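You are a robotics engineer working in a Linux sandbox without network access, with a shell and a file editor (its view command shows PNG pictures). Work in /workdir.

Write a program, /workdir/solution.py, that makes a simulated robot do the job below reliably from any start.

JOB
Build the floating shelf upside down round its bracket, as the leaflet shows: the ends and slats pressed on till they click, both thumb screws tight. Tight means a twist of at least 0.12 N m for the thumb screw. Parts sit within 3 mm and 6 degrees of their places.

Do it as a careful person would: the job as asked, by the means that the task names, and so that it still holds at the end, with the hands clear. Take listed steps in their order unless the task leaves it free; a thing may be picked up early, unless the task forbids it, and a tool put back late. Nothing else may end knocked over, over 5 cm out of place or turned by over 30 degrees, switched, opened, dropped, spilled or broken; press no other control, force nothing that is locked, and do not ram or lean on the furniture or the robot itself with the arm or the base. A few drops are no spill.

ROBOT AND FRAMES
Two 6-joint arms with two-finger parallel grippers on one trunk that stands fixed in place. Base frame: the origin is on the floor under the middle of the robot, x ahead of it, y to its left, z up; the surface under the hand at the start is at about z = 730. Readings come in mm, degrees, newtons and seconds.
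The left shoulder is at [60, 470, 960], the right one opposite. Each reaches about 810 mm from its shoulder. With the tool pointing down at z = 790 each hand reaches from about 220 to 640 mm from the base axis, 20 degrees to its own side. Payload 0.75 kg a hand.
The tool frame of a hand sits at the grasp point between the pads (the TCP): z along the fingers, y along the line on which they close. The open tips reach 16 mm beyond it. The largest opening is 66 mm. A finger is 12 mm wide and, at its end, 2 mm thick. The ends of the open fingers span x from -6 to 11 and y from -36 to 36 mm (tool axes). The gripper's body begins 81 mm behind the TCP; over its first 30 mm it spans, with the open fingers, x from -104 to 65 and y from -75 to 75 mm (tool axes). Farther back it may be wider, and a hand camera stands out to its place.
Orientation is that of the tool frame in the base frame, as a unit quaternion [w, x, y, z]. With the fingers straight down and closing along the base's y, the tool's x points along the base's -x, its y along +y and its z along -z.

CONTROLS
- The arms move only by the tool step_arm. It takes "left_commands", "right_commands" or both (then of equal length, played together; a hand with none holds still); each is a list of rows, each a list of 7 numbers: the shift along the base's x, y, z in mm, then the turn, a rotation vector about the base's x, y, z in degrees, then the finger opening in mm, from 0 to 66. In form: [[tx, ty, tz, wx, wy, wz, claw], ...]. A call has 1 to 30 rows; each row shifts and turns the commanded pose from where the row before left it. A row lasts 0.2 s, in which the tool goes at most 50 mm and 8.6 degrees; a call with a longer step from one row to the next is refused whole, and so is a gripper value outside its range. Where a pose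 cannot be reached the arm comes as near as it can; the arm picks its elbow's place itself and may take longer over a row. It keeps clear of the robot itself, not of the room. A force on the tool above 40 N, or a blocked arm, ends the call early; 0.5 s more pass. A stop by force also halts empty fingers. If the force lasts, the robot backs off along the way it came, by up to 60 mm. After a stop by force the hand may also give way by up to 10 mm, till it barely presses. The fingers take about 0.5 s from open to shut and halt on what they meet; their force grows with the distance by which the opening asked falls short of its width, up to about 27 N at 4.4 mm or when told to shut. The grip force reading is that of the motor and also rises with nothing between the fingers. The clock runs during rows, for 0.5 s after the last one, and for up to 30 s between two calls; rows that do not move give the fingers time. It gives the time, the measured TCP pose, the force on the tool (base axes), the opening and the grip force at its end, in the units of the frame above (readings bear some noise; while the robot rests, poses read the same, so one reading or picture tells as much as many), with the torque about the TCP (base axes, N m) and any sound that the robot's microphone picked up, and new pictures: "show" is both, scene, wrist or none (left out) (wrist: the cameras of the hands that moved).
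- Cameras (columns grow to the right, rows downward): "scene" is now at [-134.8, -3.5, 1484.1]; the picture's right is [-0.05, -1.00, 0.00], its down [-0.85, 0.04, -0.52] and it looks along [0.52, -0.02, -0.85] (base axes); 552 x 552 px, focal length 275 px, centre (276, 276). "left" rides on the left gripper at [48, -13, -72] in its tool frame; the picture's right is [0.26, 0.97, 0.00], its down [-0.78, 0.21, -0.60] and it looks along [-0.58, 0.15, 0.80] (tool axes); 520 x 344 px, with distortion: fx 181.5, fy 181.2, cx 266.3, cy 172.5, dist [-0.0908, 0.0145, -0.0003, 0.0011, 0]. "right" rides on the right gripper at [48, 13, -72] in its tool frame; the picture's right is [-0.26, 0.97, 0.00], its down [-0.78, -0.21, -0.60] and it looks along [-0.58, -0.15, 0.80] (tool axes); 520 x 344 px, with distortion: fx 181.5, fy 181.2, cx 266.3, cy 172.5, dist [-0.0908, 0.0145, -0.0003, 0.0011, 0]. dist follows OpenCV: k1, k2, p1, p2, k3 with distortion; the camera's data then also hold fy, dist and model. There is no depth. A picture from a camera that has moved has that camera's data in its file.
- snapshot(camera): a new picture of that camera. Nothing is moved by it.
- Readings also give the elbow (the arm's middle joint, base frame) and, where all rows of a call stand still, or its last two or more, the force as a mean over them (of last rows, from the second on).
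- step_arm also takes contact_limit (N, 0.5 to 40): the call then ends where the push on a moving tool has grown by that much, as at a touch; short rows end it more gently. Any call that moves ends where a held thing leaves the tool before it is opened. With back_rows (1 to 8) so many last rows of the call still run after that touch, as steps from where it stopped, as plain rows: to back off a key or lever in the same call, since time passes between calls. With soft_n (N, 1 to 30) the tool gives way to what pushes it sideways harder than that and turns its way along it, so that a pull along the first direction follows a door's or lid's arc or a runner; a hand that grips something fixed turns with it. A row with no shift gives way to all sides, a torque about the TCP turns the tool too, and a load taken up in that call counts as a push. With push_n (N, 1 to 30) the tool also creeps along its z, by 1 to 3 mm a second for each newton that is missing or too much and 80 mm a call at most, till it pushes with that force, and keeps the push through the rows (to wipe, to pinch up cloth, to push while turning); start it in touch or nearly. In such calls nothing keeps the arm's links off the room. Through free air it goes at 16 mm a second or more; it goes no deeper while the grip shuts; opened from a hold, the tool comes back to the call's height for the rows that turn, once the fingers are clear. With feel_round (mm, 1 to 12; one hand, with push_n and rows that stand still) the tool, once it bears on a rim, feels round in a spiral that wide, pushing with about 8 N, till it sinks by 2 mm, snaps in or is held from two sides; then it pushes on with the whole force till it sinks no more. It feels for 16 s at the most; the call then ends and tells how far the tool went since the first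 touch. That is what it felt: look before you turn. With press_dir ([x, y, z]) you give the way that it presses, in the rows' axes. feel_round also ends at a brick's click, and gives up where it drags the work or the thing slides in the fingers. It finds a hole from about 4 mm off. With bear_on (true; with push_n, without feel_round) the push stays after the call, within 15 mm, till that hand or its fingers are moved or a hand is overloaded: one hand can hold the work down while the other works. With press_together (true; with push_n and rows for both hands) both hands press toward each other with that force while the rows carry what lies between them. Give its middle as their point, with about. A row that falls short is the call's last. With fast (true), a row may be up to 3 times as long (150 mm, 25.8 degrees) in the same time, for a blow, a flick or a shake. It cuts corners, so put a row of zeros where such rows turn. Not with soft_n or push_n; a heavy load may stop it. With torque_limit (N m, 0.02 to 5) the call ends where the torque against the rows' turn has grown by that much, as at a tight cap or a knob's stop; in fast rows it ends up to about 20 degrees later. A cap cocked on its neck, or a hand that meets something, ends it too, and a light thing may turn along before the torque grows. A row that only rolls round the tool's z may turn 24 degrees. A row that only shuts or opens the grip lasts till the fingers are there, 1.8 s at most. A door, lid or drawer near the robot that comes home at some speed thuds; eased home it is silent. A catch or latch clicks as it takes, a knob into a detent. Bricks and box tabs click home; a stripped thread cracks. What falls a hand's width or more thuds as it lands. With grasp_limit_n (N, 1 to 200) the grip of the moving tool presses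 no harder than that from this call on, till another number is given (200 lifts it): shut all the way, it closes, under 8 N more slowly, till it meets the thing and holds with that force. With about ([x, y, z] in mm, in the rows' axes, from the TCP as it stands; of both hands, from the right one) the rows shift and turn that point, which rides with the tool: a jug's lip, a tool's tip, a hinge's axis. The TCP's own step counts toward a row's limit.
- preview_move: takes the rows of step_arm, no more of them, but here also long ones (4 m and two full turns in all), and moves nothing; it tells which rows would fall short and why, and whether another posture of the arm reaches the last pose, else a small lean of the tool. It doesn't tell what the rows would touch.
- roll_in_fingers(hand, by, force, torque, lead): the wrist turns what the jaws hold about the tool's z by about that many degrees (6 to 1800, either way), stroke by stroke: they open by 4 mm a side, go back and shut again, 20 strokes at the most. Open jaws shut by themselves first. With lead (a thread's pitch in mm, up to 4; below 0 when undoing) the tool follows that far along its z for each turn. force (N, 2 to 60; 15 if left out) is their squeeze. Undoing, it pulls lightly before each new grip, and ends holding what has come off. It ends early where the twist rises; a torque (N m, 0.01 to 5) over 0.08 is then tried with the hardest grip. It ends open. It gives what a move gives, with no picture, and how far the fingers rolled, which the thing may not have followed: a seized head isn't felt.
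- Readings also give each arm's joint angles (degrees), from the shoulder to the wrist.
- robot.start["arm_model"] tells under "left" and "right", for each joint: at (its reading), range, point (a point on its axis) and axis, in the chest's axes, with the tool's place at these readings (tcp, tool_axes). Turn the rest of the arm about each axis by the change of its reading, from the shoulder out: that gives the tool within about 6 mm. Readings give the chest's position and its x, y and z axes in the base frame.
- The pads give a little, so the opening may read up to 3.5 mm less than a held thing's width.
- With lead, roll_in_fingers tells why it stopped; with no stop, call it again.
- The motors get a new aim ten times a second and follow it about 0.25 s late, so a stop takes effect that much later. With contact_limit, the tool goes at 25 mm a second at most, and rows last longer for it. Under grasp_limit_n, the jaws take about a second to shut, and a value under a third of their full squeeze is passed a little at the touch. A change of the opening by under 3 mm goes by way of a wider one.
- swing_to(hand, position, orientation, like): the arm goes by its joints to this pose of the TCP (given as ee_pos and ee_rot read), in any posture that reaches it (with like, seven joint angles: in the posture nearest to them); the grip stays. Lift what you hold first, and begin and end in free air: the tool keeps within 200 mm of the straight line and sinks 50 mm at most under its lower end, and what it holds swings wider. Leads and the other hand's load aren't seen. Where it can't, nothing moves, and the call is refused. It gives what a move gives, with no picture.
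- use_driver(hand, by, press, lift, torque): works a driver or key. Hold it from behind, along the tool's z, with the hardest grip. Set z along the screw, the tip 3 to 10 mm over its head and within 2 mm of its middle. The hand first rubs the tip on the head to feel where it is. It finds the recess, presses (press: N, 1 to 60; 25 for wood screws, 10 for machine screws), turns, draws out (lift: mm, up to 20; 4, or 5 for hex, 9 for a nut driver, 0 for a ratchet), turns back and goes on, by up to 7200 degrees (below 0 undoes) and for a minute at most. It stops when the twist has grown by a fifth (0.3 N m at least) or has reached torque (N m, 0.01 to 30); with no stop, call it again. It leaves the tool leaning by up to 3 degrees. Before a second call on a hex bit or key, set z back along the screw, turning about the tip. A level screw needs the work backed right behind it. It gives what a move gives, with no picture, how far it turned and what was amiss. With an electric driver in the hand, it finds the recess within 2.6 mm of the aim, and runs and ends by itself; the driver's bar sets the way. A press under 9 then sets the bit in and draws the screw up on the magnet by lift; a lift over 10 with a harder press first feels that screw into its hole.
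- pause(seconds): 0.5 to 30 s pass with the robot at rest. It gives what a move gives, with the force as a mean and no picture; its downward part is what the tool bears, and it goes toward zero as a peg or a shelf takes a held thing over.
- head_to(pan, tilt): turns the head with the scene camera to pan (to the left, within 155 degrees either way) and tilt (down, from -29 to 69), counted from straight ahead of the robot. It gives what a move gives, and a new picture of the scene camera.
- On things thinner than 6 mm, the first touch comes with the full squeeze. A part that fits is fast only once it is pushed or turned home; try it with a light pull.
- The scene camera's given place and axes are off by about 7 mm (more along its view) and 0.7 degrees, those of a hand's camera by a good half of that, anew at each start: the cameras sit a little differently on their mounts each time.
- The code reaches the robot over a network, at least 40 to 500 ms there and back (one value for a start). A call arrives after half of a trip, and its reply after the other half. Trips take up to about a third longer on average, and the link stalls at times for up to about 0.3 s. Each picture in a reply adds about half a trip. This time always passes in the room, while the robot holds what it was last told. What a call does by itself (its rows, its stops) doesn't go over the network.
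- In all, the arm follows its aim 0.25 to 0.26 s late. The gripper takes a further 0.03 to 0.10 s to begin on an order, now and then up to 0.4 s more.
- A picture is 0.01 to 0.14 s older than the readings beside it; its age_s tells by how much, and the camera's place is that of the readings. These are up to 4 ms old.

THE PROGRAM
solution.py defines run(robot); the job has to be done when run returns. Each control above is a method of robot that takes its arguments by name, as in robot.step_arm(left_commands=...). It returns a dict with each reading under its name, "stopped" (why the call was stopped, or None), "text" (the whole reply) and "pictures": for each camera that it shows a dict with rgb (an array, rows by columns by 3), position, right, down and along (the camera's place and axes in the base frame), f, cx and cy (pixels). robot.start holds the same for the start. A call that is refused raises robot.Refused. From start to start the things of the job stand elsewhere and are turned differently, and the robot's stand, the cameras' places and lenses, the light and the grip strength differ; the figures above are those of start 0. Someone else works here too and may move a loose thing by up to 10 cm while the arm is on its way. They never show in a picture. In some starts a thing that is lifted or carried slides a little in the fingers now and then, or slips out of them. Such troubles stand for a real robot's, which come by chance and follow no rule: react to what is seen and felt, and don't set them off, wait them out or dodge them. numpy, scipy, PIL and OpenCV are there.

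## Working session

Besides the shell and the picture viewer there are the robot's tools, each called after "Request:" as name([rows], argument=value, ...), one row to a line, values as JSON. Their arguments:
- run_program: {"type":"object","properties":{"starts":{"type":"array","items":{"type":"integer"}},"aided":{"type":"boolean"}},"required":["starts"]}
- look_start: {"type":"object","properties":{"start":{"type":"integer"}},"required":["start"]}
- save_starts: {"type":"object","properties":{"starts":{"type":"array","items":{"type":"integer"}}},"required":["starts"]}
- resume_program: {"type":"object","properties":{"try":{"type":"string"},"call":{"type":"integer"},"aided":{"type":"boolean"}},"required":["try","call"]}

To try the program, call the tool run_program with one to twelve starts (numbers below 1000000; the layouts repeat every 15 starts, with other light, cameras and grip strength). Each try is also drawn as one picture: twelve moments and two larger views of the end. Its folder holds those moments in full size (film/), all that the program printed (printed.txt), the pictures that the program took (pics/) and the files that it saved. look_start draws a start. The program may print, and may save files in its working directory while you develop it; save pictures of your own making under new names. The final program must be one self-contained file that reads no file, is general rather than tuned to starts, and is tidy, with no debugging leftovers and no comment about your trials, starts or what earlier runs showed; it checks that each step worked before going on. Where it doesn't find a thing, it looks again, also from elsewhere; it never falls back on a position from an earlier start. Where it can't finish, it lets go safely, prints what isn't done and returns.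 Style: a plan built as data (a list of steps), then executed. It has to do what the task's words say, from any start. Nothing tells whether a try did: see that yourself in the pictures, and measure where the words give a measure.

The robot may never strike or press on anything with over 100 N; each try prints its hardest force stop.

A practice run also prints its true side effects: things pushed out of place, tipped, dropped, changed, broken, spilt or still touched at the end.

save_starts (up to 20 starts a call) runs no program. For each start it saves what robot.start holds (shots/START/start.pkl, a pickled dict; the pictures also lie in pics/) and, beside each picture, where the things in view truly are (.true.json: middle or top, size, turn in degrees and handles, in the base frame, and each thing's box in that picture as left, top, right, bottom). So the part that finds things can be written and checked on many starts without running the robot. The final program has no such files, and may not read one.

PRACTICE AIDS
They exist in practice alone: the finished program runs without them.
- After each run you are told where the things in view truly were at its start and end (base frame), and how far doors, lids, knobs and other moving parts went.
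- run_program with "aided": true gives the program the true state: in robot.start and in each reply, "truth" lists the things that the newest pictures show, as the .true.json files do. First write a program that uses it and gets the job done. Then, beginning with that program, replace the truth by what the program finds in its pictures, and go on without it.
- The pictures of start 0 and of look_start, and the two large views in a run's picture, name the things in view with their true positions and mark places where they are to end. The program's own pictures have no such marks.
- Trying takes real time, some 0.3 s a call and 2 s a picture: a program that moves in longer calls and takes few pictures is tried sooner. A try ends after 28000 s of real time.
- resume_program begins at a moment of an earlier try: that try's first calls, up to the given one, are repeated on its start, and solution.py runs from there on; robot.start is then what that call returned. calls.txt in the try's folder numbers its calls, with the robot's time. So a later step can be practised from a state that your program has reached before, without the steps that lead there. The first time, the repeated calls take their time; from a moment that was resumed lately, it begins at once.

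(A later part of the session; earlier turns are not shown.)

```bash
cd /workdir; wc -l src/*; cat src/a_* src/b_* src/c_*
```

```text
   122 src/a_math.py
   126 src/b_shapes.py
    51 src/c_parts.py
   245 src/d_vision.py
    61 src/e_kinematics.py
   191 src/f_arm.py
   197 src/g_scene.py
   338 src/h_planning.py
   418 src/i1_finding.py
   155 src/i2_looking.py
   250 src/j_handling.py
   416 src/k_seating.py
   227 src/m_plan.py
  2797 total
"""Builds the floating shelf upside down round its bracket.

Lengths are in mm and angles in degrees. A pose is a 4 x 4 matrix. Things are found by
fitting edge models to the pictures, and the same fits correct the arms' readings.
"""
import collections
import copy
import functools
import itertools
import re

import cv2
import numpy as np
from scipy.linalg import block_diag
from scipy.spatial import ConvexHull
from scipy.spatial.transform import Rotation

# ---------------------------------------------------------------- poses

X, Y, Z = np.eye(3)


def pose(rotation=None, place=(0, 0, 0)):
    result = np.eye(4)
    result[:3, 3] = place
    if rotation is not None:
        result[:3, :3] = rotation
    return result


def poses(rotations, places):
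    """A stack of poses."""
    result = np.tile(np.eye(4), (len(places), 1, 1))
    result[:, :3, :3], result[:, :3, 3] = rotations.as_matrix(), places
    return result


def shift(x=0.0, y=0.0, z=0.0):
    return pose(None, (x, y, z))


def rotation_of(vector):
    """The rotation matrix of a rotation vector."""
    x, y, z = np.radians(vector)
    angle = np.sqrt(x * x + y * y + z * z) + 1e-12
    k = np.array([[0, -z, y], [z, 0, -x], [-y, x, 0]]) / angle
    return np.eye(3) + np.sin(angle) * k + (1 - np.cos(angle)) * k @ k


def vector_of(matrix):
    return Rotation.from_matrix(matrix[:3, :3]).as_rotvec(degrees=True)


def turn(axis, angle):
    return pose(rotation_of(axis * angle))


def inverse(a):
    return pose(a[:3, :3].T, -a[:3, :3].T @ a[:3, 3])


def carry(a, points):
    return np.asarray(points, float) @ a[:3, :3].T + a[:3, 3]


def twist(step):
    return pose(rotation_of(step[3:]), step[:3])


def gap(a, b):
    """The shift and turn, in a's own axes, that lead from pose a to pose b."""
    step = inverse(a) @ b
    return np.r_[step[:3, 3], vector_of(step)]


def moved(a, step):
    """Pose a shifted along the base's axes."""
    return pose(None, step) @ a


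def norm(v):
    return np.linalg.norm(v, axis=-1)


def unit(v):
    return v / (norm(v)[..., None] + 1e-12)


def heading(a):
    return np.degrees(np.arctan2(a[1, 0], a[0, 0]))


def tilt(a):
    """The angle between a pose's z axis and the vertical."""
    return np.degrees(np.arccos(a[..., 2, 2].clip(-1, 1)))


def between(a, b, share):
    """The pose at that share of the straight way from a to b."""
    return a @ twist(gap(a, b) * share)


def squared(matrix):
    """The rotation nearest to a matrix."""
    u, _, v = np.linalg.svd(matrix)
    return u @ v


class Link:
    """A pose that a fit may change. A chain of links places a thing or a camera."""

    def __init__(self, value):
        self.value = np.array(value, float)


def end_of(chain):
    result = np.eye(4)
    for link in chain:
        result = result @ link.value
    return result


# ---------------------------------------------------------------- shapes

EDGE_STEP = 2.0


def corners(box):
    return np.array(list(itertools.product(box[0:2], box[2:4], box[4:6])), float)


def ring(x, y, z, radius, count=16):
    angles = np.arange(count) * 2 * np.pi / count
    return np.c_[x + radius * np.cos(angles), y + radius * np.sin(angles), np.full(count, z)]


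def outline(points):
    return list(zip(points, np.roll(points, -1, 0)))


def carve(boxes, cuts):
    """The edges and the filled cells of a union of boxes less some other boxes."""
    every = np.array(list(boxes) + list(cuts), float)
    ticks = [np.unique(every[:, 2 * k:2 * k + 2]) for k in range(3)]
    middles = np.stack(np.meshgrid(*[(t[1:] + t[:-1]) / 2 for t in ticks], indexing="ij"), -1)
    inside = [((middles > box[::2]) & (middles < box[1::2])).all(-1) for box in every]
    filled = np.any(inside[:len(boxes)], 0) & ~np.any(inside[len(boxes):], 0)
    edges = []
    for k in range(3):
        u, v = [axis for axis in range(3) if axis != k]
        cells = np.pad(np.moveaxis(filled, k, 2), 1).astype(int)
        creased = (cells[1:, 1:] + cells[:-1, 1:] + cells[1:, :-1] + cells[:-1, :-1]) % 2
        changes = np.diff(creased, axis=2)
        for (i, j, first), (_, _, last) in zip(np.argwhere(changes > 0), np.argwhere(changes < 0)):
            ends = np.zeros((2, 3))
            ends[:, u], ends[:, v], ends[:, k] = ticks[u][i], ticks[v][j], ticks[k][[first, last]]
            edges.append(ends)
    solids, left = [], filled.copy()
    while left.any():
        low = np.argwhere(left)[0]
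        high = low + 1
        for k in range(3):
            while high[k] < filled.shape[k]:
                wider = high + np.eye(3, dtype=int)[k]
                if not filled[tuple(map(slice, low, wider))].all():
                    break
                high = wider
        left[tuple(map(slice, low, high))] = False
        solids.append([ticks[k][i] for k in range(3) for i in (low[k], high[k])])
    return edges, solids


class Shape:
    """Edges to look for, and convex solids that hide edges and stand in the way.

    Boxes and cuts are (x0, x1, y0, y1, z0, z1), pins (x, y, radius, z0, z1), holes
    (x, y, z, radius), lines pairs of points and hulls lists of points.
    """

    def __init__(self, boxes=(), cuts=(), pins=(), holes=(), lines=(), hulls=()):
        edges, cells = carve(boxes, cuts) if boxes else ([], [])
        edges += list(lines)
        hulls = [np.array(hull, float) for hull in hulls] + [corners(cell) for cell in cells]
        for x, y, radius, low, high in pins:
            hulls.append(np.r_[ring(x, y, low, radius), ring(x, y, high, radius)])
            edges += outline(ring(x, y, low, radius)) + outline(ring(x, y, high, radius))
        for hole in holes:
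            edges += outline(ring(*hole, 12))
        self.pins, self.edges, self.hulls = pins, np.array(edges, float).reshape(-1, 2, 3), hulls
        self.points, self.steps, self.owners = self.sample(self.edges)
        self.corners = np.concatenate(hulls)
        self.low, self.high = self.corners.min(0), self.corners.max(0)
        faces = [np.unique(ConvexHull(hull).equations.round(6), axis=0) for hull in hulls]
        most = max(map(len, faces))
        self.planes = np.array([np.resize(face, (most, 4)) for face in faces], np.float32)

    def surround(self, margin):
        """A box that leaves a margin round the shape."""
        return Shape([np.c_[self.low - margin, self.high + margin].ravel()])

    @staticmethod
    def sample(edges):
        spans = edges[:, 1] - edges[:, 0]
        counts = np.maximum(1, np.round(norm(spans) / EDGE_STEP)).astype(int)
        which = np.repeat(np.arange(len(edges)), counts)
        place = np.arange(counts.sum()) - np.repeat(np.cumsum(counts) - counts, counts) + 0.5
        steps = (spans / counts[:, None])[which]
        return edges[which, 0] + steps * place[:, None], steps, which

    def marks(self, eye):
        """Points on the edges and on the pins' outlines as seen from eye, their steps and their edges."""
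        if not self.pins:
            return self.points, self.steps, self.owners
        sides = []
        for x, y, radius, low, high in self.pins:
            away = eye[:2] - (x, y)
            spread = np.arccos(min(1.0, radius / (norm(away) + 1e-9)))
            for angle in np.arctan2(away[1], away[0]) + np.array([spread, -spread]):
                u, v = x + radius * np.cos(angle), y + radius * np.sin(angle)
                sides.append([(u, v, low), (u, v, high)])
        points, steps, owners = self.sample(np.array(sides))
        return np.r_[self.points, points], np.r_[self.steps, steps], np.r_[self.owners, owners + len(self.edges)]

    def hides(self, eye, points, grow=-0.1):
        """Whether the shape lies between the eye and each of the points."""
        rays = points - eye + 1e-9
        first, second = (self.low - 2 - eye) / rays, (self.high + 2 - eye) / rays
        result = (np.minimum(first, second).max(1).clip(0) < np.maximum(first, second).min(1).clip(None, 1))
        if result.any():
            normals = self.planes[..., :3]
            start = normals @ eye.astype(np.float32) + self.planes[..., 3] - grow
            rate = np.tensordot(rays[result].astype(np.float32), normals, (1, 2))
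            crossing = -start / np.where(rate == 0, 1e-9, rate)
            enter = np.where(rate < 0, crossing, 0).max(2).clip(0)
            leave = np.where(rate >= 0, crossing, 1).min(2).clip(None, 1)
            result[result] = (enter < leave).any(1)
        return result

    def clearance(self, points):
        """A lower bound of each point's distance from the shape, below zero inside it."""
        result = np.maximum(self.low - points, points - self.high).max(1)
        near = result < 25
        if near.any():
            heights = np.tensordot(points[near].astype(np.float32), self.planes[..., :3], (1, 2))
            result[near] = (heights + self.planes[..., 3]).max(2).min(1)
        return result


# ---------------------------------------------------------------- the parts
# Each part's origin is the middle of its foot, with x along its length and z up. The panel,
# the bracket and the board have y along their length and x away from the robot.

TABLE_Z, BOARD_Z = 730.0, 739.0
BLOCK_DEPTH, THREAD_START, THREAD_END = 20.0, 14.0, 20.0
GROOVES, DOWELS, ARMS = (-60, 0, 60), (-163, 163), (-110, 110)

RAILS = [(-82, -72, -130, 130, 0, 8.5), (-115, -105, -388, -198, 0, 12), (105, 115, -388, -198, 0, 12)]
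STOCK = [(128, 160, 265, 385, 0, 24)] + [(-170, 170, y - 27.5, y + 27.5, 12, 18) for y in (-248, -338)]
BOARD, STOCKED = (Shape([(-175, 175, -400, 400, -9, 0), *RAILS, *stock]) for stock in ([], STOCK))
BLOCK_PLACE, BLOCK_HOLES = shift(144, 325), [(0, y, 24) for y in (-30, 30)]
BLOCK = Shape([(-16, 16, -60, 60, 0, 24)], holes=[(*at, 3.5) for at in BLOCK_HOLES])
PANEL = Shape([(-60, 60, -170, 170, 0, 10), (52, 60, -170, 170, 10, 48)],
              [(-52.4, 44.4, y - 6.35, y + 6.35, 5, 11) for y in GROOVES],
              pins=[(x, y, 3, 10, 16) for x in (-39, 31) for y in DOWELS])
RIB = Shape([(-48, 48, -6, 6, 0, 37)], [(-6.5, 6.5, -7, 7, 21, 38)])
SPAR = Shape([(-150, 150, -6, 6, 0, 32)], [(x - 6.6, x + 6.6, -7, 7, -1, 17.7) for x in GROOVES]
             + [(x - 8.4, x + 8.4, -7, 7, 8.2, 25) for x in ARMS])
END = Shape([(-55.6, 55.6, -7, 7, 0, 32)], pins=[(x, 0, 3, 32, 36.5) for x in (-28, 28)])
BRACKET = Shape([(-50, -46, -152, 152, 0, 31)] + [(-46, 50, y - 7.5, y + 7.5, 8.5, 23.5) for y in ARMS],
                holes=[(-23.5, y, 23.5, 4.2) for y in ARMS])
SLAT = Shape([(-170, 170, -27.5, 27.5, 0, 6)], holes=[(x, 0, 6, 3.3) for x in DOWELS])
DRILLED = Shape([(-170, 170, -27.5, 27.5, 0, 6)],
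                holes=[(x, 0, 6, 3.3) for x in DOWELS] + [(x, 0, 6, r) for x in ARMS for r in (3, 6.5)])
SLATS = (SLAT, DRILLED)
SCREW = Shape(pins=[(0, 0, 2.5, 0, 20), (0, 0, 11.2, 20, 31)])
KIT = [("panel", PANEL, 1), ("rib", RIB, 3), ("spar", SPAR, 1), ("end", END, 2), ("bracket", BRACKET, 1),
       ("plain slat", SLAT, 1), ("drilled slat", DRILLED, 1), ("thumb screw", SCREW, 2)]

# How each part may rest, and on what heights.
UPRIGHT, FLAT, HEADLONG = np.eye(4), turn(X, 90), turn(X, 180)
RESTS = {
    PANEL: [(UPRIGHT, BOARD_Z)],
    SCREW: [(UPRIGHT, BOARD_Z)],
    BRACKET: [(UPRIGHT, BOARD_Z), (turn(Y, 4.9), BOARD_Z), (turn(Y, 4.9), TABLE_Z)],
    **{shape: [(UPRIGHT, BOARD_Z + 12), (UPRIGHT, BOARD_Z)] for shape in SLATS},
    **{shape: list(itertools.product((UPRIGHT, FLAT), (BOARD_Z, TABLE_Z, BOARD_Z + 10))) for shape in (SPAR, END, RIB)},
}

# A finger's own axes are the tool's x, the tool's z, and outward from its pad.
FINGER = Shape(
    lines=[((-1.25, 16.35, 0), (-23.57, -45.66, 6.22)), ((-1.25, 16.0, 0.07), (8.3, 16.38, 0)),
           ((8.38, 16.64, 1.87), (17.84, -29.73, 22.06))],
    hulls=[[(-1.2, 16, 0.1), (8.2, 16, 0.1), (-1.2, 16, 1.8), (8.2, 16, 1.8), (-26, -53, 7), (-26, -53, 16),
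            (15, -38, 5.5), (20, -42, 26), (-12, -57, 27), (15, -57, 7)],
           np.r_[ring(21, -50, 7, 7.5, 8), ring(21, -50, 26, 7.5, 8)], corners((-16, 19.5, -82, -56, 7, 27))])


def finger_pose(side, opening):
    return pose(np.array([[1, 0, 0], [0, 0, side], [0, 1, 0]]), (0, side * opening / 2, 0))
```

```bash
cd /workdir; cat src/k_*
```

```text
# ---------------------------------------------------------------- seating parts on the panel

MOUTH = -51.5


class Seating:
    """Moves a held part near its seat on the panel, or on another base.

    Offsets are in the seat's axes, with x and y counted away from the arm's shoulder. Dips are the
    angles by which the far end and the far side of the part hang low.
    """

    def __init__(self, bench, arm, seat, base=None):
        self.bench, self.arm, self.part, self.seat, self.clicks = bench, arm, arm.held, seat, bench.clicks
        self.base = base or bench.panel
        way = outward(arm, self.place) @ self.place[:3, :3]
        self.signs, self.out = np.where(way < -1e-3, -1, 1), abs(way)
        self.signs[2] = 1
        self.side = np.cross(Z, self.out)

    @property
    def place(self):
        return self.base.pose @ self.seat

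    @property
    def offset(self):
        return gap(self.place, self.part.pose)[:3] * self.signs

    @property
    def clicked(self):
        return self.bench.clicks > self.clicks

    def tool(self, offset, dips=(0, 0)):
        angles = -self.signs[1] * dips[1], self.signs[0] * dips[0], 0
        return tool_for(self.arm, self.place @ twist(np.r_[self.signs * offset, angles]))

    def check(self, size=1.3):
        if self.base is self.bench.panel:
            return self.bench.check(self.arm, self.base, size)
        return self.bench.look(self.arm, {self.base: self.base.level_spread(2, 0.7)})

    def arrive(self, tool):
        travel(self.bench, self.arm, tool, 10)
        check_grip(self.part, self.check())

    def hover(self, offset, dips=(0, 0), above=32):
        """Comes down to an offset, with looks on the way."""
        slope = Z - 0.2 * self.out
        self.arrive(self.tool(offset + above * slope, dips))
        for height in (16, 7):
            self.arm.glide(self.tool(offset + height * slope, dips), 4)
            self.check()
        self.arm.glide(self.tool(offset, dips), 4)
        say('hover', offset, self.offset)

    def bear(self, spots, force, dips=(0, 0)):
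        """Passes over some spots while bearing down. Tells how far the part sank."""
        height = self.offset[2]
        self.arm.through([self.tool(np.r_[spot[:2], height], dips) for spot in spots],
                         push=load(self.arm, -force * Z, self.part.pose[:3, 3]))
        say(' bear', spots[-1][:2], force, (gap(self.place, self.part.pose) * np.r_[self.signs, 1, 1, 1]).round(1), tru(self.arm, self.part.name[:4]))
        return height - self.offset[2]

    def sweep(self, rim, dips, way, dither, back=2.2):
        """Creeps along a way with a low corner bearing on the rim, and levels the part as it sinks in."""
        along, share, sunk = -back, 1.0, self.bear([-back * way] * 3, 3, dips)
        for _ in range(20):
            inside = self.offset[2] < rim - 2.2
            share = max(0.0, share - 0.34 * inside)
            step = 0.8 * (sunk < 1 or share > 0)
            spots = [(along + step * k / 6) * way + np.sin(k * np.pi / 3) * dither for k in range(1, 7)]
            along, sunk = along + step, self.bear(spots, 3 + 1.5 * inside, np.multiply(dips, share))
            if self.clicked or along > 5 or (share == 0 and sunk < 1 and self.offset[2] < 2.5):
                break

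    def leave(self, force=1.0, dips=(0, 0)):
        """Eases the load and lets go. Gives how far the part's corners are then from their places."""
        self.bear([self.offset] * 2, force, dips)
        let_go(self.bench, self.arm, self.base)
        self.part.fast = self.clicked
        return self.inspect()

    def inspect(self, spread=None):
        """Looks for the part in its seat, and gives how far its corners are from their places."""
        part = self.part
        left = part.link.value
        part.put(self.place, self.base)
        self.check()
        view = self.bench.look(self.arm, {part: spread or (0.8, 0.4, 2, 0.3, 100 / part.shape.high[0], 0.3)})
        if part.shape in SLATS and not part.fast:
            self.bench.refit(view, part, part.level_spread(4, 1.2, 2, 1.2))
        misses = carry(part.link.value, part.shape.corners) - carry(self.seat, part.shape.corners)
        say('FINAL', part.name, gap(self.seat, part.link.value), 'high', misses[:, 2].max(), agreement([view], part))
        if agreement([view], part)[0] < 0.48 and not part.fast:
            part.link.value = left
            part.lose()
            raise Trouble(f"the {part.name} is not seen in its place")
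        return misses


def lowest(part, dips):
    """How far a part's low corner hangs under the middle of its foot."""
    return np.radians(dips) @ part.shape.high[:2]


def seat_for(bench, part, seat):
    """The pose in a seat that is nearest to a part's own. A screw keeps its depth."""
    seat = min(alike(part.shape, bench.panel.pose @ seat), key=lambda each: norm(gap(each, part.pose)[3:]))
    return seat @ shift(z=gap(seat, part.pose)[2].clip(-22, -10) * (part.shape is SCREW))


def press(bench, part, spot, rub):
    """Presses on a spot of a part with shut fingers, and tells whether a click was heard.

    With rub, the spot is first slid to its place and round it that far, for a hole to find its dowel.
    """
    panel, clicks = bench.panel, bench.clicks
    point = carry(inverse(panel.pose) @ seat_for(bench, part, part.seat), spot)
    tools = np.array([shift(*point) @ turn(Z, way) @ turn(Y, lean) @ DOWN @ shift(-3.5, 0, -16.3)
                      for way in range(0, 360, 15) for lean in (0, 10, -10, 20, -20)])
    costs = np.array([strain(arm, panel.pose @ tools) + 30 * (1 + tools[:, 2, 2]) for arm in bench.arms])
    side, index = np.unravel_index(costs.argmin(), costs.shape)
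    arm, strokes = bench.arms[side], [(np.zeros((3, 3)), force) for force in (5, 9, 14, 20)]
    park(bench, arm.other)
    travel(bench, arm, moved(panel.pose @ tools[index], 40 * Z), 8)
    bench.check(arm, panel)
    if rub:
        bench.look(arm, {part: part.level_spread(3, 0.8, 2, 0.6)})
        aside = (carry(part.pose, spot) - carry(panel.pose, point)) * (1, 1, 0)
        strokes[:0] = [(spots, 4) for spots in ([aside] * 3, np.linspace(aside, -0.2 * aside, 6),
                                                ring(0, 0, 0, rub / 2, 8), ring(0, 0, 0, rub, 10))]
        say('rub', spot, aside, gap(seat_for(bench, part, part.seat), part.pose), tru(arm, 'slat', 'panel'))
    tool = panel.pose @ tools[index]
    arm.grip(0)
    arm.glide(moved(tool, strokes[0][0][0] + (8 if rub else 4) * Z), 4)
    for spots, force in strokes:
        if bench.clicks == clicks:
            arm.through([moved(tool, each + Z * (arm.pose - tool)[2, 3]) for each in spots],
                        push=load(arm, -force * Z, carry(panel.pose, point)))
            say('press', force, (arm.pose - tool)[:3, 3], tru(arm, 'slat', 'panel'))
    arm.through([arm.pose] * 2)
    arm.glide(moved(arm.pose, 45 * Z), 6)
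    arm.grip(FULL_OPENING)
    bench.check(arm, panel)
    return bench.clicks > clicks


def seat_rib(job):
    rim = 5 + lowest(job.part, (3, 3))
    job.hover((rim + 3) * Z - 2.8 * job.out, (3, 3))
    job.sweep(rim, (3, 3), job.out, 2.5 * job.side)
    job.bear([job.offset + 1.0 * X] * 3, 5)
    job.part.misfit = job.leave()[:, 2].max() > 3
    if job.part.misfit:
        raise Trouble("the rib rides on the rim of its groove")


def seat_spar(job):
    """Pecks till the spar's notches take the ribs, then slides it along them into theirs.

    It is never slid lengthwise while it bears on the ribs, for that would roll them over.
    """
    job.hover(np.array([0, -5, 35.0]))
    for tried, x in enumerate(np.resize([0, 0.7, -0.7, 0, 1.4, -1.4, 0.4, 2.1, -2.1], 27)):
        if tried:
            job.arm.glide(job.tool((x, -5, 42)), 4)
            if tried % 3 == 0:
                job.check()
            job.arm.glide(job.tool((x, -5, 35)), 3)
        stalls = 0
        while stalls < 2 and job.offset[2] > 25:
            stalls += job.bear([(x, -5)] * 2, 2.5 + stalls) < 1
        if job.offset[2] <= 25:
            break
    else:
        raise Trouble("the spar's notches did not take the ribs")
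    for _ in range(8):
        if job.offset[2] < 15.5 or job.bear([(0, -4.5)] * 2, 4, (0, 2)) < 1:
            break
    job.sweep(14, (0, 2), Y, 0.8 * Y, 3.5)
    job.bear([(0, job.offset[1])] * 3, 6)
    if job.offset[2] > 6:
        raise Trouble("the ribs' notches did not take the spar")
    job.leave()


def seat_end(job):
    rim = 6 + lowest(job.part, (1, 2))
    job.hover((rim + 3) * Z - 2.8 * job.out, (1, 2), 40)
    job.sweep(rim, (1, 2), job.out, 2.5 * job.side)
    job.bear([job.offset] * 3, 8)
    if not job.clicked and job.offset[2] > 4:
        raise Trouble("the end did not find its dowels")
    job.leave()


class Threading:
    """Moves the held bracket by the tips of its arms. The first is the one that the hand's camera sees."""

    def __init__(self, job):
        self.job, self.arm = job, job.arm
        self.tips = np.array([(50, y, 16) for y in sorted(ARMS, key=lambda y: y * job.part.grasp.pose[1, 0])])

    @property
    def reach(self):
        """How far each tip is past the mouth of its window."""
        return carry(inverse(self.job.place) @ self.job.part.pose, self.tips)[:, 0] - 50 - MOUTH

    def tool(self, depth, y=0.0, z=0.0, lag=0.0, rise=0.0):
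        """Has the first tip so deep in its window, and the second behind and above it.

        Both tips point a little down, so an upper corner leads and is caught by a window that it passes.
        """
        swing = np.degrees([rise, 0, lag]) / (self.tips[1] - self.tips[0])[1] + np.interp(depth, (10, 20), (4, 2.5)) * Y
        first = self.tips[0] + (MOUTH + depth, y * np.sign(self.tips[0, 1]), z - 0.03 * max(depth, 0))
        return tool_for(self.arm, self.job.place @ pose(rotation_of(swing), first) @ shift(*-self.tips[0]))

    def rub(self, start, end, count):
        """Goes from one set of the tool's measures to another, wagging from side to side."""
        for depth, y, *rest in np.linspace(start, end, count):
            self.arm.through([self.tool(depth, y + side, *rest) for side in (0.7, -0.7, 0)], push=np.zeros(6))

    def goes_in(self, tip, least, tool):
        self.arm.glide(tool, 1.5, push=np.zeros(6))
        self.job.check(2.5)
        say('bracket', tip, self.reach, gap(self.job.place, self.job.part.pose), tru(self.arm, 'bracket', 'panel'))
        return self.reach[tip] > least

    def first_tip(self, y):
        """Rubs the first tip up the spar's face. Tells whether it has found its window."""
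        for depth, z in ((-9, 4), (-4, -3)):
            self.arm.glide(self.tool(depth, y - 2, z, 9, 2), 3)
            self.job.check()
        self.rub((1, y - 2, -3, 9, 2), (5, y + 1.2, 2, 9, 2), 9)
        return self.goes_in(0, 4, self.tool(8, y, 0, 9, 2))

    def second_tip(self, y, sweep):
        """Rubs the second tip up the spar's face, while the first stays in its window."""
        self.arm.glide(self.tool(9, y, 0, 10, -sweep), 2, push=np.zeros(6))
        self.rub((10, y, 0, 6, -sweep), (10, y, 0, 3, sweep - 1), 2 * sweep + 1)
        return self.goes_in(1, 5.5, self.tool(13, y, 0, 3))

    def slides_home(self):
        for x in (-25, -17, -9, -3, 0, 0, 0, 0):
            if x or abs(self.job.offset[0]) > 0.7:
                self.arm.glide(self.tool(x - MOUTH), 2)
                self.job.check()
                say('slide', x, gap(self.job.place, self.job.part.pose), tru(self.arm, 'bracket', 'panel'))
            if self.reach.min() + MOUTH < x - 7:
                break
        return self.reach.min() + MOUTH > -3


def seat_bracket(job):
    """Feels for the spar's windows with one tip after the other, and slides the bracket in."""
    arm, bracket = job.arm, Threading(job)
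    job.arrive(bracket.tool(-14, 0, 25, 9, 2))
    try:
        if not any(bracket.first_tip(y) and (bracket.second_tip(y, 5) or bracket.second_tip(-y, 7)) and bracket.slides_home()
                   for y in (0, 1, -1, 0.5, 2, -2)):
            raise Trouble("the bracket's arms did not go through the windows")
    except Trouble:
        if holds(arm, job.part.grasp.width):
            arm.glide(bracket.tool(-12), 3)
        raise
    job.leave()


def seat_slat(job):
    """Lowers a slat and rubs it round on its dowels. It would hide the shelf, so the first look is from aside."""
    dips = (0, -3.5)
    job.arrive(job.tool((0, -45, 50), dips))
    job.hover(np.array([0, -0.5, 8.0]), dips, 40)
    job.bear([(0, 0)] * 3, 2.5, dips)
    for radius in (1.2, 2.0, 2.8, 3.4, 1.0):
        if not job.clicked:
            job.bear((ring(0, 0, 0, radius, 8) - job.out) * (1, 0.65, 0), 3, dips)
    job.leave(2, dips)


def sink_screw(job, depth):
    """Feels for a hole with the screw's tip, in wider circles till it sinks, lowers it in and lets go."""
    arm, radii, radius = job.arm, iter((0.8, 1.5, 2.2, 2.9, 3.6, 4.3, 5, 3.2, 1.5)), 0
    job.hover(3 * Z, above=40)
    for _ in range(16):
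        if job.bear(ring(0, 0, 0, radius, 6 + int(radius)), 1.5) < 0.8:
            radius = next(radii, None)
        if job.offset[2] < -4.5 or radius is None:
            break
    if job.offset[2] <= -2:
        arm.glide(job.tool(-8 * Z), 1.5)
        job.bench.look(arm)
    if job.offset[2] > -4.5:
        raise Trouble("the thumb screw did not find its hole")
    for z in (-13, -depth):
        arm.glide(job.tool(z * Z), 1.5)
    job.bear([(0, 0)] * 2, 1)
    let_go(job.bench, arm, job.base)
    job.seat = job.seat @ shift(z=-depth)
    job.inspect((0.3, 0.3, 3.5, 1, 1, 0))


def seat_screw(job):
    sink_screw(job, THREAD_START + 2)


def stand_screw(bench, arm, hole, place):
    """Stands the held screw in a bush or in the block, turned as in a pose."""
    seat = hole.place @ turn(Z, heading(inverse(standing_in(hole)) @ place))
    sink_screw(Seating(bench, arm, seat, hole.base), min(hole.depth + 2, BLOCK_DEPTH - 1))


# ---------------------------------------------------------------- tightening

STROKE, KNOB_OPENING = 160.0, 42.0
TIGHT, WRUNG = 0.13, (0.21, 0.19, 0.16)


class Winder:
    """Turns a thumb screw that stands in its bush, stroke by stroke, with the fingers straight down."""

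    def __init__(self, bench, screw):
        self.bench, self.screw = bench, screw
        tools = np.array(alike(SCREW, screw.pose @ shift(z=37.5) @ DOWN))
        self.arm = min(bench.arms, key=lambda arm: strain(arm, tools).min())

    @property
    def depth(self):
        return (self.screw.seat - self.screw.link.value)[2, 3]

    def tool(self, roll, aside=0.0):
        joints = self.arm.joints_for(self.screw.pose @ shift(z=37.5) @ DOWN)
        if np.isnan(joints).any():
            raise Trouble("no hand reaches the thumb screw")
        return self.arm.true_pose(np.r_[joints[:5], roll]) @ shift(-aside)

    def approach(self):
        arm = self.arm
        park(self.bench, arm.other)
        travel(self.bench, arm, moved(self.tool(-STROKE), 35 * Z), 8)
        self.measure(2.5)
        arm.opening = KNOB_OPENING
        arm.glide(moved(self.tool(-STROKE), 8 * Z), 4)

    def measure(self, spread):
        self.bench.check(self.arm, self.bench.panel)
        view = self.bench.look(self.arm, {self.screw: (0, 0, spread, 0, 0, 0)})
        say('depth', self.depth, agreement([view], self.screw), tru(self.arm, 'screw', 'panel'))

    def grip(self, aside=0.0, within=1.5):
        """Shuts the fingers on the knob, which may lie aside of the axis, where it fills more of the pads."""
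        arm = self.arm
        self.measure(1)
        tool = self.tool(arm.joints[5], aside)
        if arm.miss(tool, 0) > within + 0.5:
            arm.go(tool, within, 3, lever=0, tries=6)
            arm.relax()
        say('grip', gap(tool, arm.pose))
        arm.grip(0)
        if not holds(arm, 22.4):
            raise Trouble("the fingers missed the thumb screw")

    def stroke(self):
        """Turns the screw on, and tells whether the twist has risen to that of a tight screw."""
        arm = self.arm
        self.grip()
        try:
            arm.roll_to(STROKE, 20 if self.depth < THREAD_END - 2 else 8, torque_limit=TIGHT)
            resists = False
        except Trouble:
            resists = "torque" in str(arm.reply["stopped"])
        say('stroke', resists, arm.joints[5], arm.torque, arm.width)
        arm.grip(KNOB_OPENING)
        arm.roll_to(-STROKE)
        return resists

    def restart(self):
        """Lifts a screw that has dropped past the start of its thread, and lowers it upright."""
        self.grip()
        for depth in (THREAD_START - 5, THREAD_START + 2):
            self.screw.link.value = self.screw.seat @ shift(z=-depth)
            self.arm.glide(self.tool(self.arm.joints[5]), 1.5, rest=1)
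        self.arm.grip(KNOB_OPENING)
        self.arm.relax()
        self.measure(3)

    def wring(self):
        """A stop by torque winds back, so the last turn runs on till the pads slip. Gives its twist."""
        arm = self.arm
        self.grip(3.5, 1.0)
        arm.roll_to(arm.aim[5] + 20, 2)
        reached = abs(arm.torque[2]) * holds(arm, 22.4)
        say('finish', reached, arm.torque, arm.width)
        arm.grip(KNOB_OPENING)
        arm.roll_to(-STROKE)
        return reached


def tighten(bench, step):
    winder, idle = Winder(bench, bench.part_in(step.seat)), 0
    winder.approach()
    if winder.depth > THREAD_END - 2 and not winder.screw.turned:
        winder.restart()
    for _ in range(20):
        winder.screw.turned = True
        if winder.stroke():
            winder.measure(1)
            winder.screw.fast = winder.depth > THREAD_END - 2 and any(winder.wring() > least for least in WRUNG)
        idle = idle + 1 if winder.depth > THREAD_END - 1 else 0
        if winder.screw.fast or idle > 5:
            break
    winder.arm.glide(moved(winder.arm.pose, 45 * Z), 6)
    winder.arm.grip(FULL_OPENING)
    if not winder.screw.fast:
        winder.screw.turned = False
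        raise Trouble("the thumb screw did not get tight")
```

```bash
cd /workdir; cat src/m_*
```

```text
# ---------------------------------------------------------------- the plan

PANEL_X, TRIES = 16.0, 8
PRESSES = {END: [((0, 0, 32), 0)]}
PRESSES.update({shape: [((x, 0, 6), rub) for rub in (0, 3, 5) for x in (150, -150)] for shape in SLATS})


def reach_cost(bench, place):
    """How hard the work is for the arms with the panel in a pose."""
    total, bush_costs = 0, []
    for step in PLAN:
        if step.act is fit:
            part = next(part for part in bench.kit if part.name == step.name)
            costs = np.array([Stop(bench, part, place @ seat, True).costs for seat in alike(part.shape, step.seat)])
            costs += [grasp.cost for grasp in GRASPS[part.shape]]
            if step.how is seat_slat:
                costs += Stop(bench, part, part.pose).costs
            total += min(costs.min(), 40)
            bush_costs += [costs.min((0, 2)).sum()] * (part.shape is SCREW)
    return total + min(bush_costs) + 2 * winding_cost(bench, place)


def winding_cost(bench, place):
    """The strain of holding the tool straight over each thumb screw, with the panel in a pose."""
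    tools = [np.array(alike(SCREW, place @ bush @ shift(z=20) @ DOWN)) for bush in BUSHES.values()]
    return sum(min(strain(arm, each).min() for arm in bench.arms) for each in tools)


def lane_to(bench, target, part):
    """What must be free of a part for the panel to slide to a pose, and for the hands to work there."""
    margin = {END: 16, SCREW: 16, RIB: 4, SPAR: 4}.get(part.shape, 1)
    return [Body(PANEL.surround(margin), [Link(between(bench.panel.pose, target, share))]) for share in (0.1, 0.5, 1)]


def panel_target(bench):
    """Where on the board the panel is best reached, with the fewest things in its way."""
    options = [bench.board.pose @ shift(PANEL_X, y) for y in range(-30, 61, 5)]
    costs = [reach_cost(bench, place) + 1.5 * sum(in_zone(part, lane_to(bench, place, part)) for part in bench.loose())
             for place in options]
    say('targets', np.round(costs, 1))
    return options[np.argmin(costs)]


def perched(bench):
    """The thumb screws that hang on the edge of their block, from where they may fall and roll out of reach."""
    necks = {part: carry(inverse(bench.block.pose) @ part.pose, [18 * Z]) for part in bench.loose("thumb screw")}
    return [part for part, neck in necks.items()
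            if tilt(part.pose) < 30 and BLOCK.clearance(neck)[0] < 9 and norm((neck - BLOCK_HOLES)[:, :2]).min() > 6]


def secure_screw(bench, _):
    if not (leg := way_out(bench, perched(bench)[0], [])):
        raise Trouble("there is no other place for the thumb screw")
    move(bench, leg)


def screws_are_safe(bench, step):
    return bench.tries[step.what] > 1 or not perched(bench)


def panel_is_sure(bench, _):
    return not (bench.knocked and bench.panel.found)


def panel_is_near(bench, step):
    if bench.target is None:
        return False
    begun = any(part.seat is not None for part in bench.kit)
    miss = gap(bench.target, bench.panel.pose)
    if (begun and bench.tries[step.what] > 2) or any(part.shape is SLAT and part.fast for part in bench.kit):
        return True
    return norm(miss[:2]) < 9 + 9 * begun and abs(miss[5]) < 4 + 4 * begun and winding_cost(bench, bench.panel.pose) < np.inf


def bring_panel(bench, _):
    if bench.target is None:
        bench.target = panel_target(bench)
    for part in bench.loose():
        clear(bench, lane_to(bench, bench.target, part), [part])
    drag(bench, bench.target)


def lies_in(bench, part, seat):
    """Whether a part lies in a seat, or a slat near enough to be slid there."""
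    misses = carry(part.pose, part.shape.corners) - carry(seat_for(bench, part, seat), part.shape.corners)
    slack = 7 if part.shape in SLATS else 2.5
    return not part.misfit and norm(misses[:, :2]).max() < slack and abs(misses[:, 2]).max() < slack + 1


def settle(bench, part, seat):
    """Takes a part to be in a seat. One that has yet to click stays as high as it was seen."""
    part.put(part.pose if part.shape in PRESSES and not part.fast else seat_for(bench, part, seat), bench.panel)
    part.seat = seat


def fit(bench, step):
    """Brings a part to its seat and seats it, unless it lies there already. What has clicked stays."""
    part = next((part for part in bench.loose(step.name) if lies_in(bench, part, step.seat)), None)
    if part is None:
        job = Seating(bench, *fetch(bench, step.name, step.seat, step.lift))
        part = job.part
        try:
            step.how(job)
        finally:
            if job.clicked and part.shape in PRESSES:
                part.fast = True
                settle(bench, part, step.seat)
                if job.arm.held:
                    let_go(bench, job.arm, bench.panel)
    settle(bench, part, step.seat)


def press_home(bench, step):
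    """Presses on a part till it clicks, or is found to have clicked before."""
    part = bench.part_in(step.seat)
    clicked = any(press(bench, part, *way) for way in PRESSES[part.shape])
    part.fast = clicked or bench.clicks > sum(other.fast and other.shape in PRESSES for other in bench.kit)
    if not part.fast:
        part.seat, part.misfit = None, True
        raise Trouble(f"the {part.name} did not click")
    settle(bench, part, step.seat)


def is_fitted(bench, step):
    return bench.part_in(step.seat) is not None


def is_fast(bench, step):
    return is_fitted(bench, step) and bench.part_in(step.seat).fast


Step = collections.namedtuple("Step", "what act done name seat how lift", defaults=(None, None, None, 0.0))
ACROSS = turn(Z, 90)
END_SEATS = {"right": shift(-4, DOWELS[0], 10), "left": shift(-4, DOWELS[1], 10)}
SLAT_SEATS = {"plain slat": shift(24, 0, 42) @ ACROSS, "drilled slat": shift(-32, 0, 42) @ ACROSS}
BUSHES = {"right": shift(-32, ARMS[0], 48), "left": shift(-32, ARMS[1], 48)}
PLAN = [
    Step("find the board and the panel", lambda bench, _: get_bearings(bench), lambda bench, _: bench.surveyed),
    Step("make sure of the panel's place", lambda bench, _: confirm_panel(bench), panel_is_sure),
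    Step("find the parts", lambda bench, _: find_missing(bench), lambda bench, _: not bench.missing()),
    Step("stand the thumb screws safely", secure_screw, screws_are_safe),
    Step("slide the panel within reach of both hands", bring_panel, panel_is_near),
    *[Step(f"set the {side} rib in its groove", fit, is_fitted, "rib", shift(-4, y, 5), seat_rib)
      for side, y in zip(("right", "middle", "left"), GROOVES)],
    Step("set the spar across the ribs", fit, is_fitted, "spar", shift(-4, 0, 10) @ ACROSS, seat_spar),
    *[step for side, seat in END_SEATS.items() for step in (
        Step(f"set the {side} end on its dowels", fit, is_fitted, "end", seat, seat_end),
        Step(f"press the {side} end till it clicks", press_home, is_fast, "end", seat))],
    Step("slide the bracket through the spar", fit, is_fitted, "bracket", shift(-8.5, 0, 10.3), seat_bracket),
    *[step for name, seat in SLAT_SEATS.items() for step in (
        Step(f"set the {name} on its dowels", fit, is_fitted, name, seat, seat_slat, 7.0),
        Step(f"press the {name} till it clicks", press_home, is_fast, name, seat))],
    *[step for side, seat in BUSHES.items() for step in (
        Step(f"put the {side} thumb screw in", fit, is_fitted, "thumb screw", seat, seat_screw, -THREAD_START),
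        Step(f"tighten the {side} thumb screw", tighten, is_fast, "thumb screw", seat))],
]


def free_hand(bench, arm):
    """Gets a hand empty and clear after some trouble. A part that it still holds is put back."""
    part = arm.held
    arm.send([], rest=3)
    if part and not holds(arm, part.grasp.width):
        arm.held = None
        part.lose()
    if arm.held and part is not bench.panel and part.refuge is not None:
        refuge, part.refuge = part.refuge, None
        if arm.pose[2, 3] < BOARD_Z + 100:
            lift(bench, arm)
        put_down(bench, arm, refuge)
    elif arm.pose[2, 3] < BOARD_Z + 90 or arm.held:
        let_go(bench, arm)


def recover(bench):
    """Frees the hands. One that has come up to the other's part draws back first."""
    for arm in sorted(bench.arms, key=lambda arm: arm.held is not None):
        for _ in range(3):
            try:
                if not arm.held and norm((arm.pose - arm.other.pose)[:3, 3]) < 2 * STAND_OFF:
                    arm.grip(arm.width + 16)
                    arm.glide(arm.pose @ shift(z=-STAND_OFF / 2), 8)
                    park(bench, arm)
                free_hand(bench, arm)
                arm.opening = FULL_OPENING
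                park(bench, arm)
                arm.pin_command()
                break
            except Exception as trouble:
                print("While freeing a hand:", trouble)
                say('TROUBLE2', trouble, '' if isinstance(trouble, Trouble) else traceback.format_exc())


def next_step(bench):
    for part in bench.unsteady():
        if part.absences > 1:
            say('ABSENT', part.name)
            part.lose()
            bench.knocked = True
    return next((step for step in PLAN if not step.done(bench, step)), None)


def run(robot):
    bench = Bench(robot)
    tries = bench.tries
    for _ in range(4 * len(PLAN)):
        step, bench.leg = next_step(bench), None
        if step is None or tries[step.what] == TRIES:
            break
        say('STEP', step.what)
        try:
            step.act(bench, step)
            tries[step.what] = 0 if step.done(bench, step) else tries[step.what] + 1
        except Exception as trouble:
            print(f"Could not {step.what}: {trouble}")
            say('TROUBLE', step.what, trouble, '' if isinstance(trouble, Trouble) else traceback.format_exc())
            tries[step.what] += 1
            bench.failed_legs += [bench.leg] if bench.leg else []
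            bench.knocked |= bench.leg is not None or step.seat is not None
            recover(bench)
    for arm in bench.arms:
        try:
            park(bench, arm)
        except Trouble as trouble:
            print("While clearing the hands:", trouble)
    undone = [step.what for step in PLAN if not step.done(bench, step)]
    print("Not done: " + "; ".join(undone) if undone else "The shelf is built, and both thumb screws are tight.")
```

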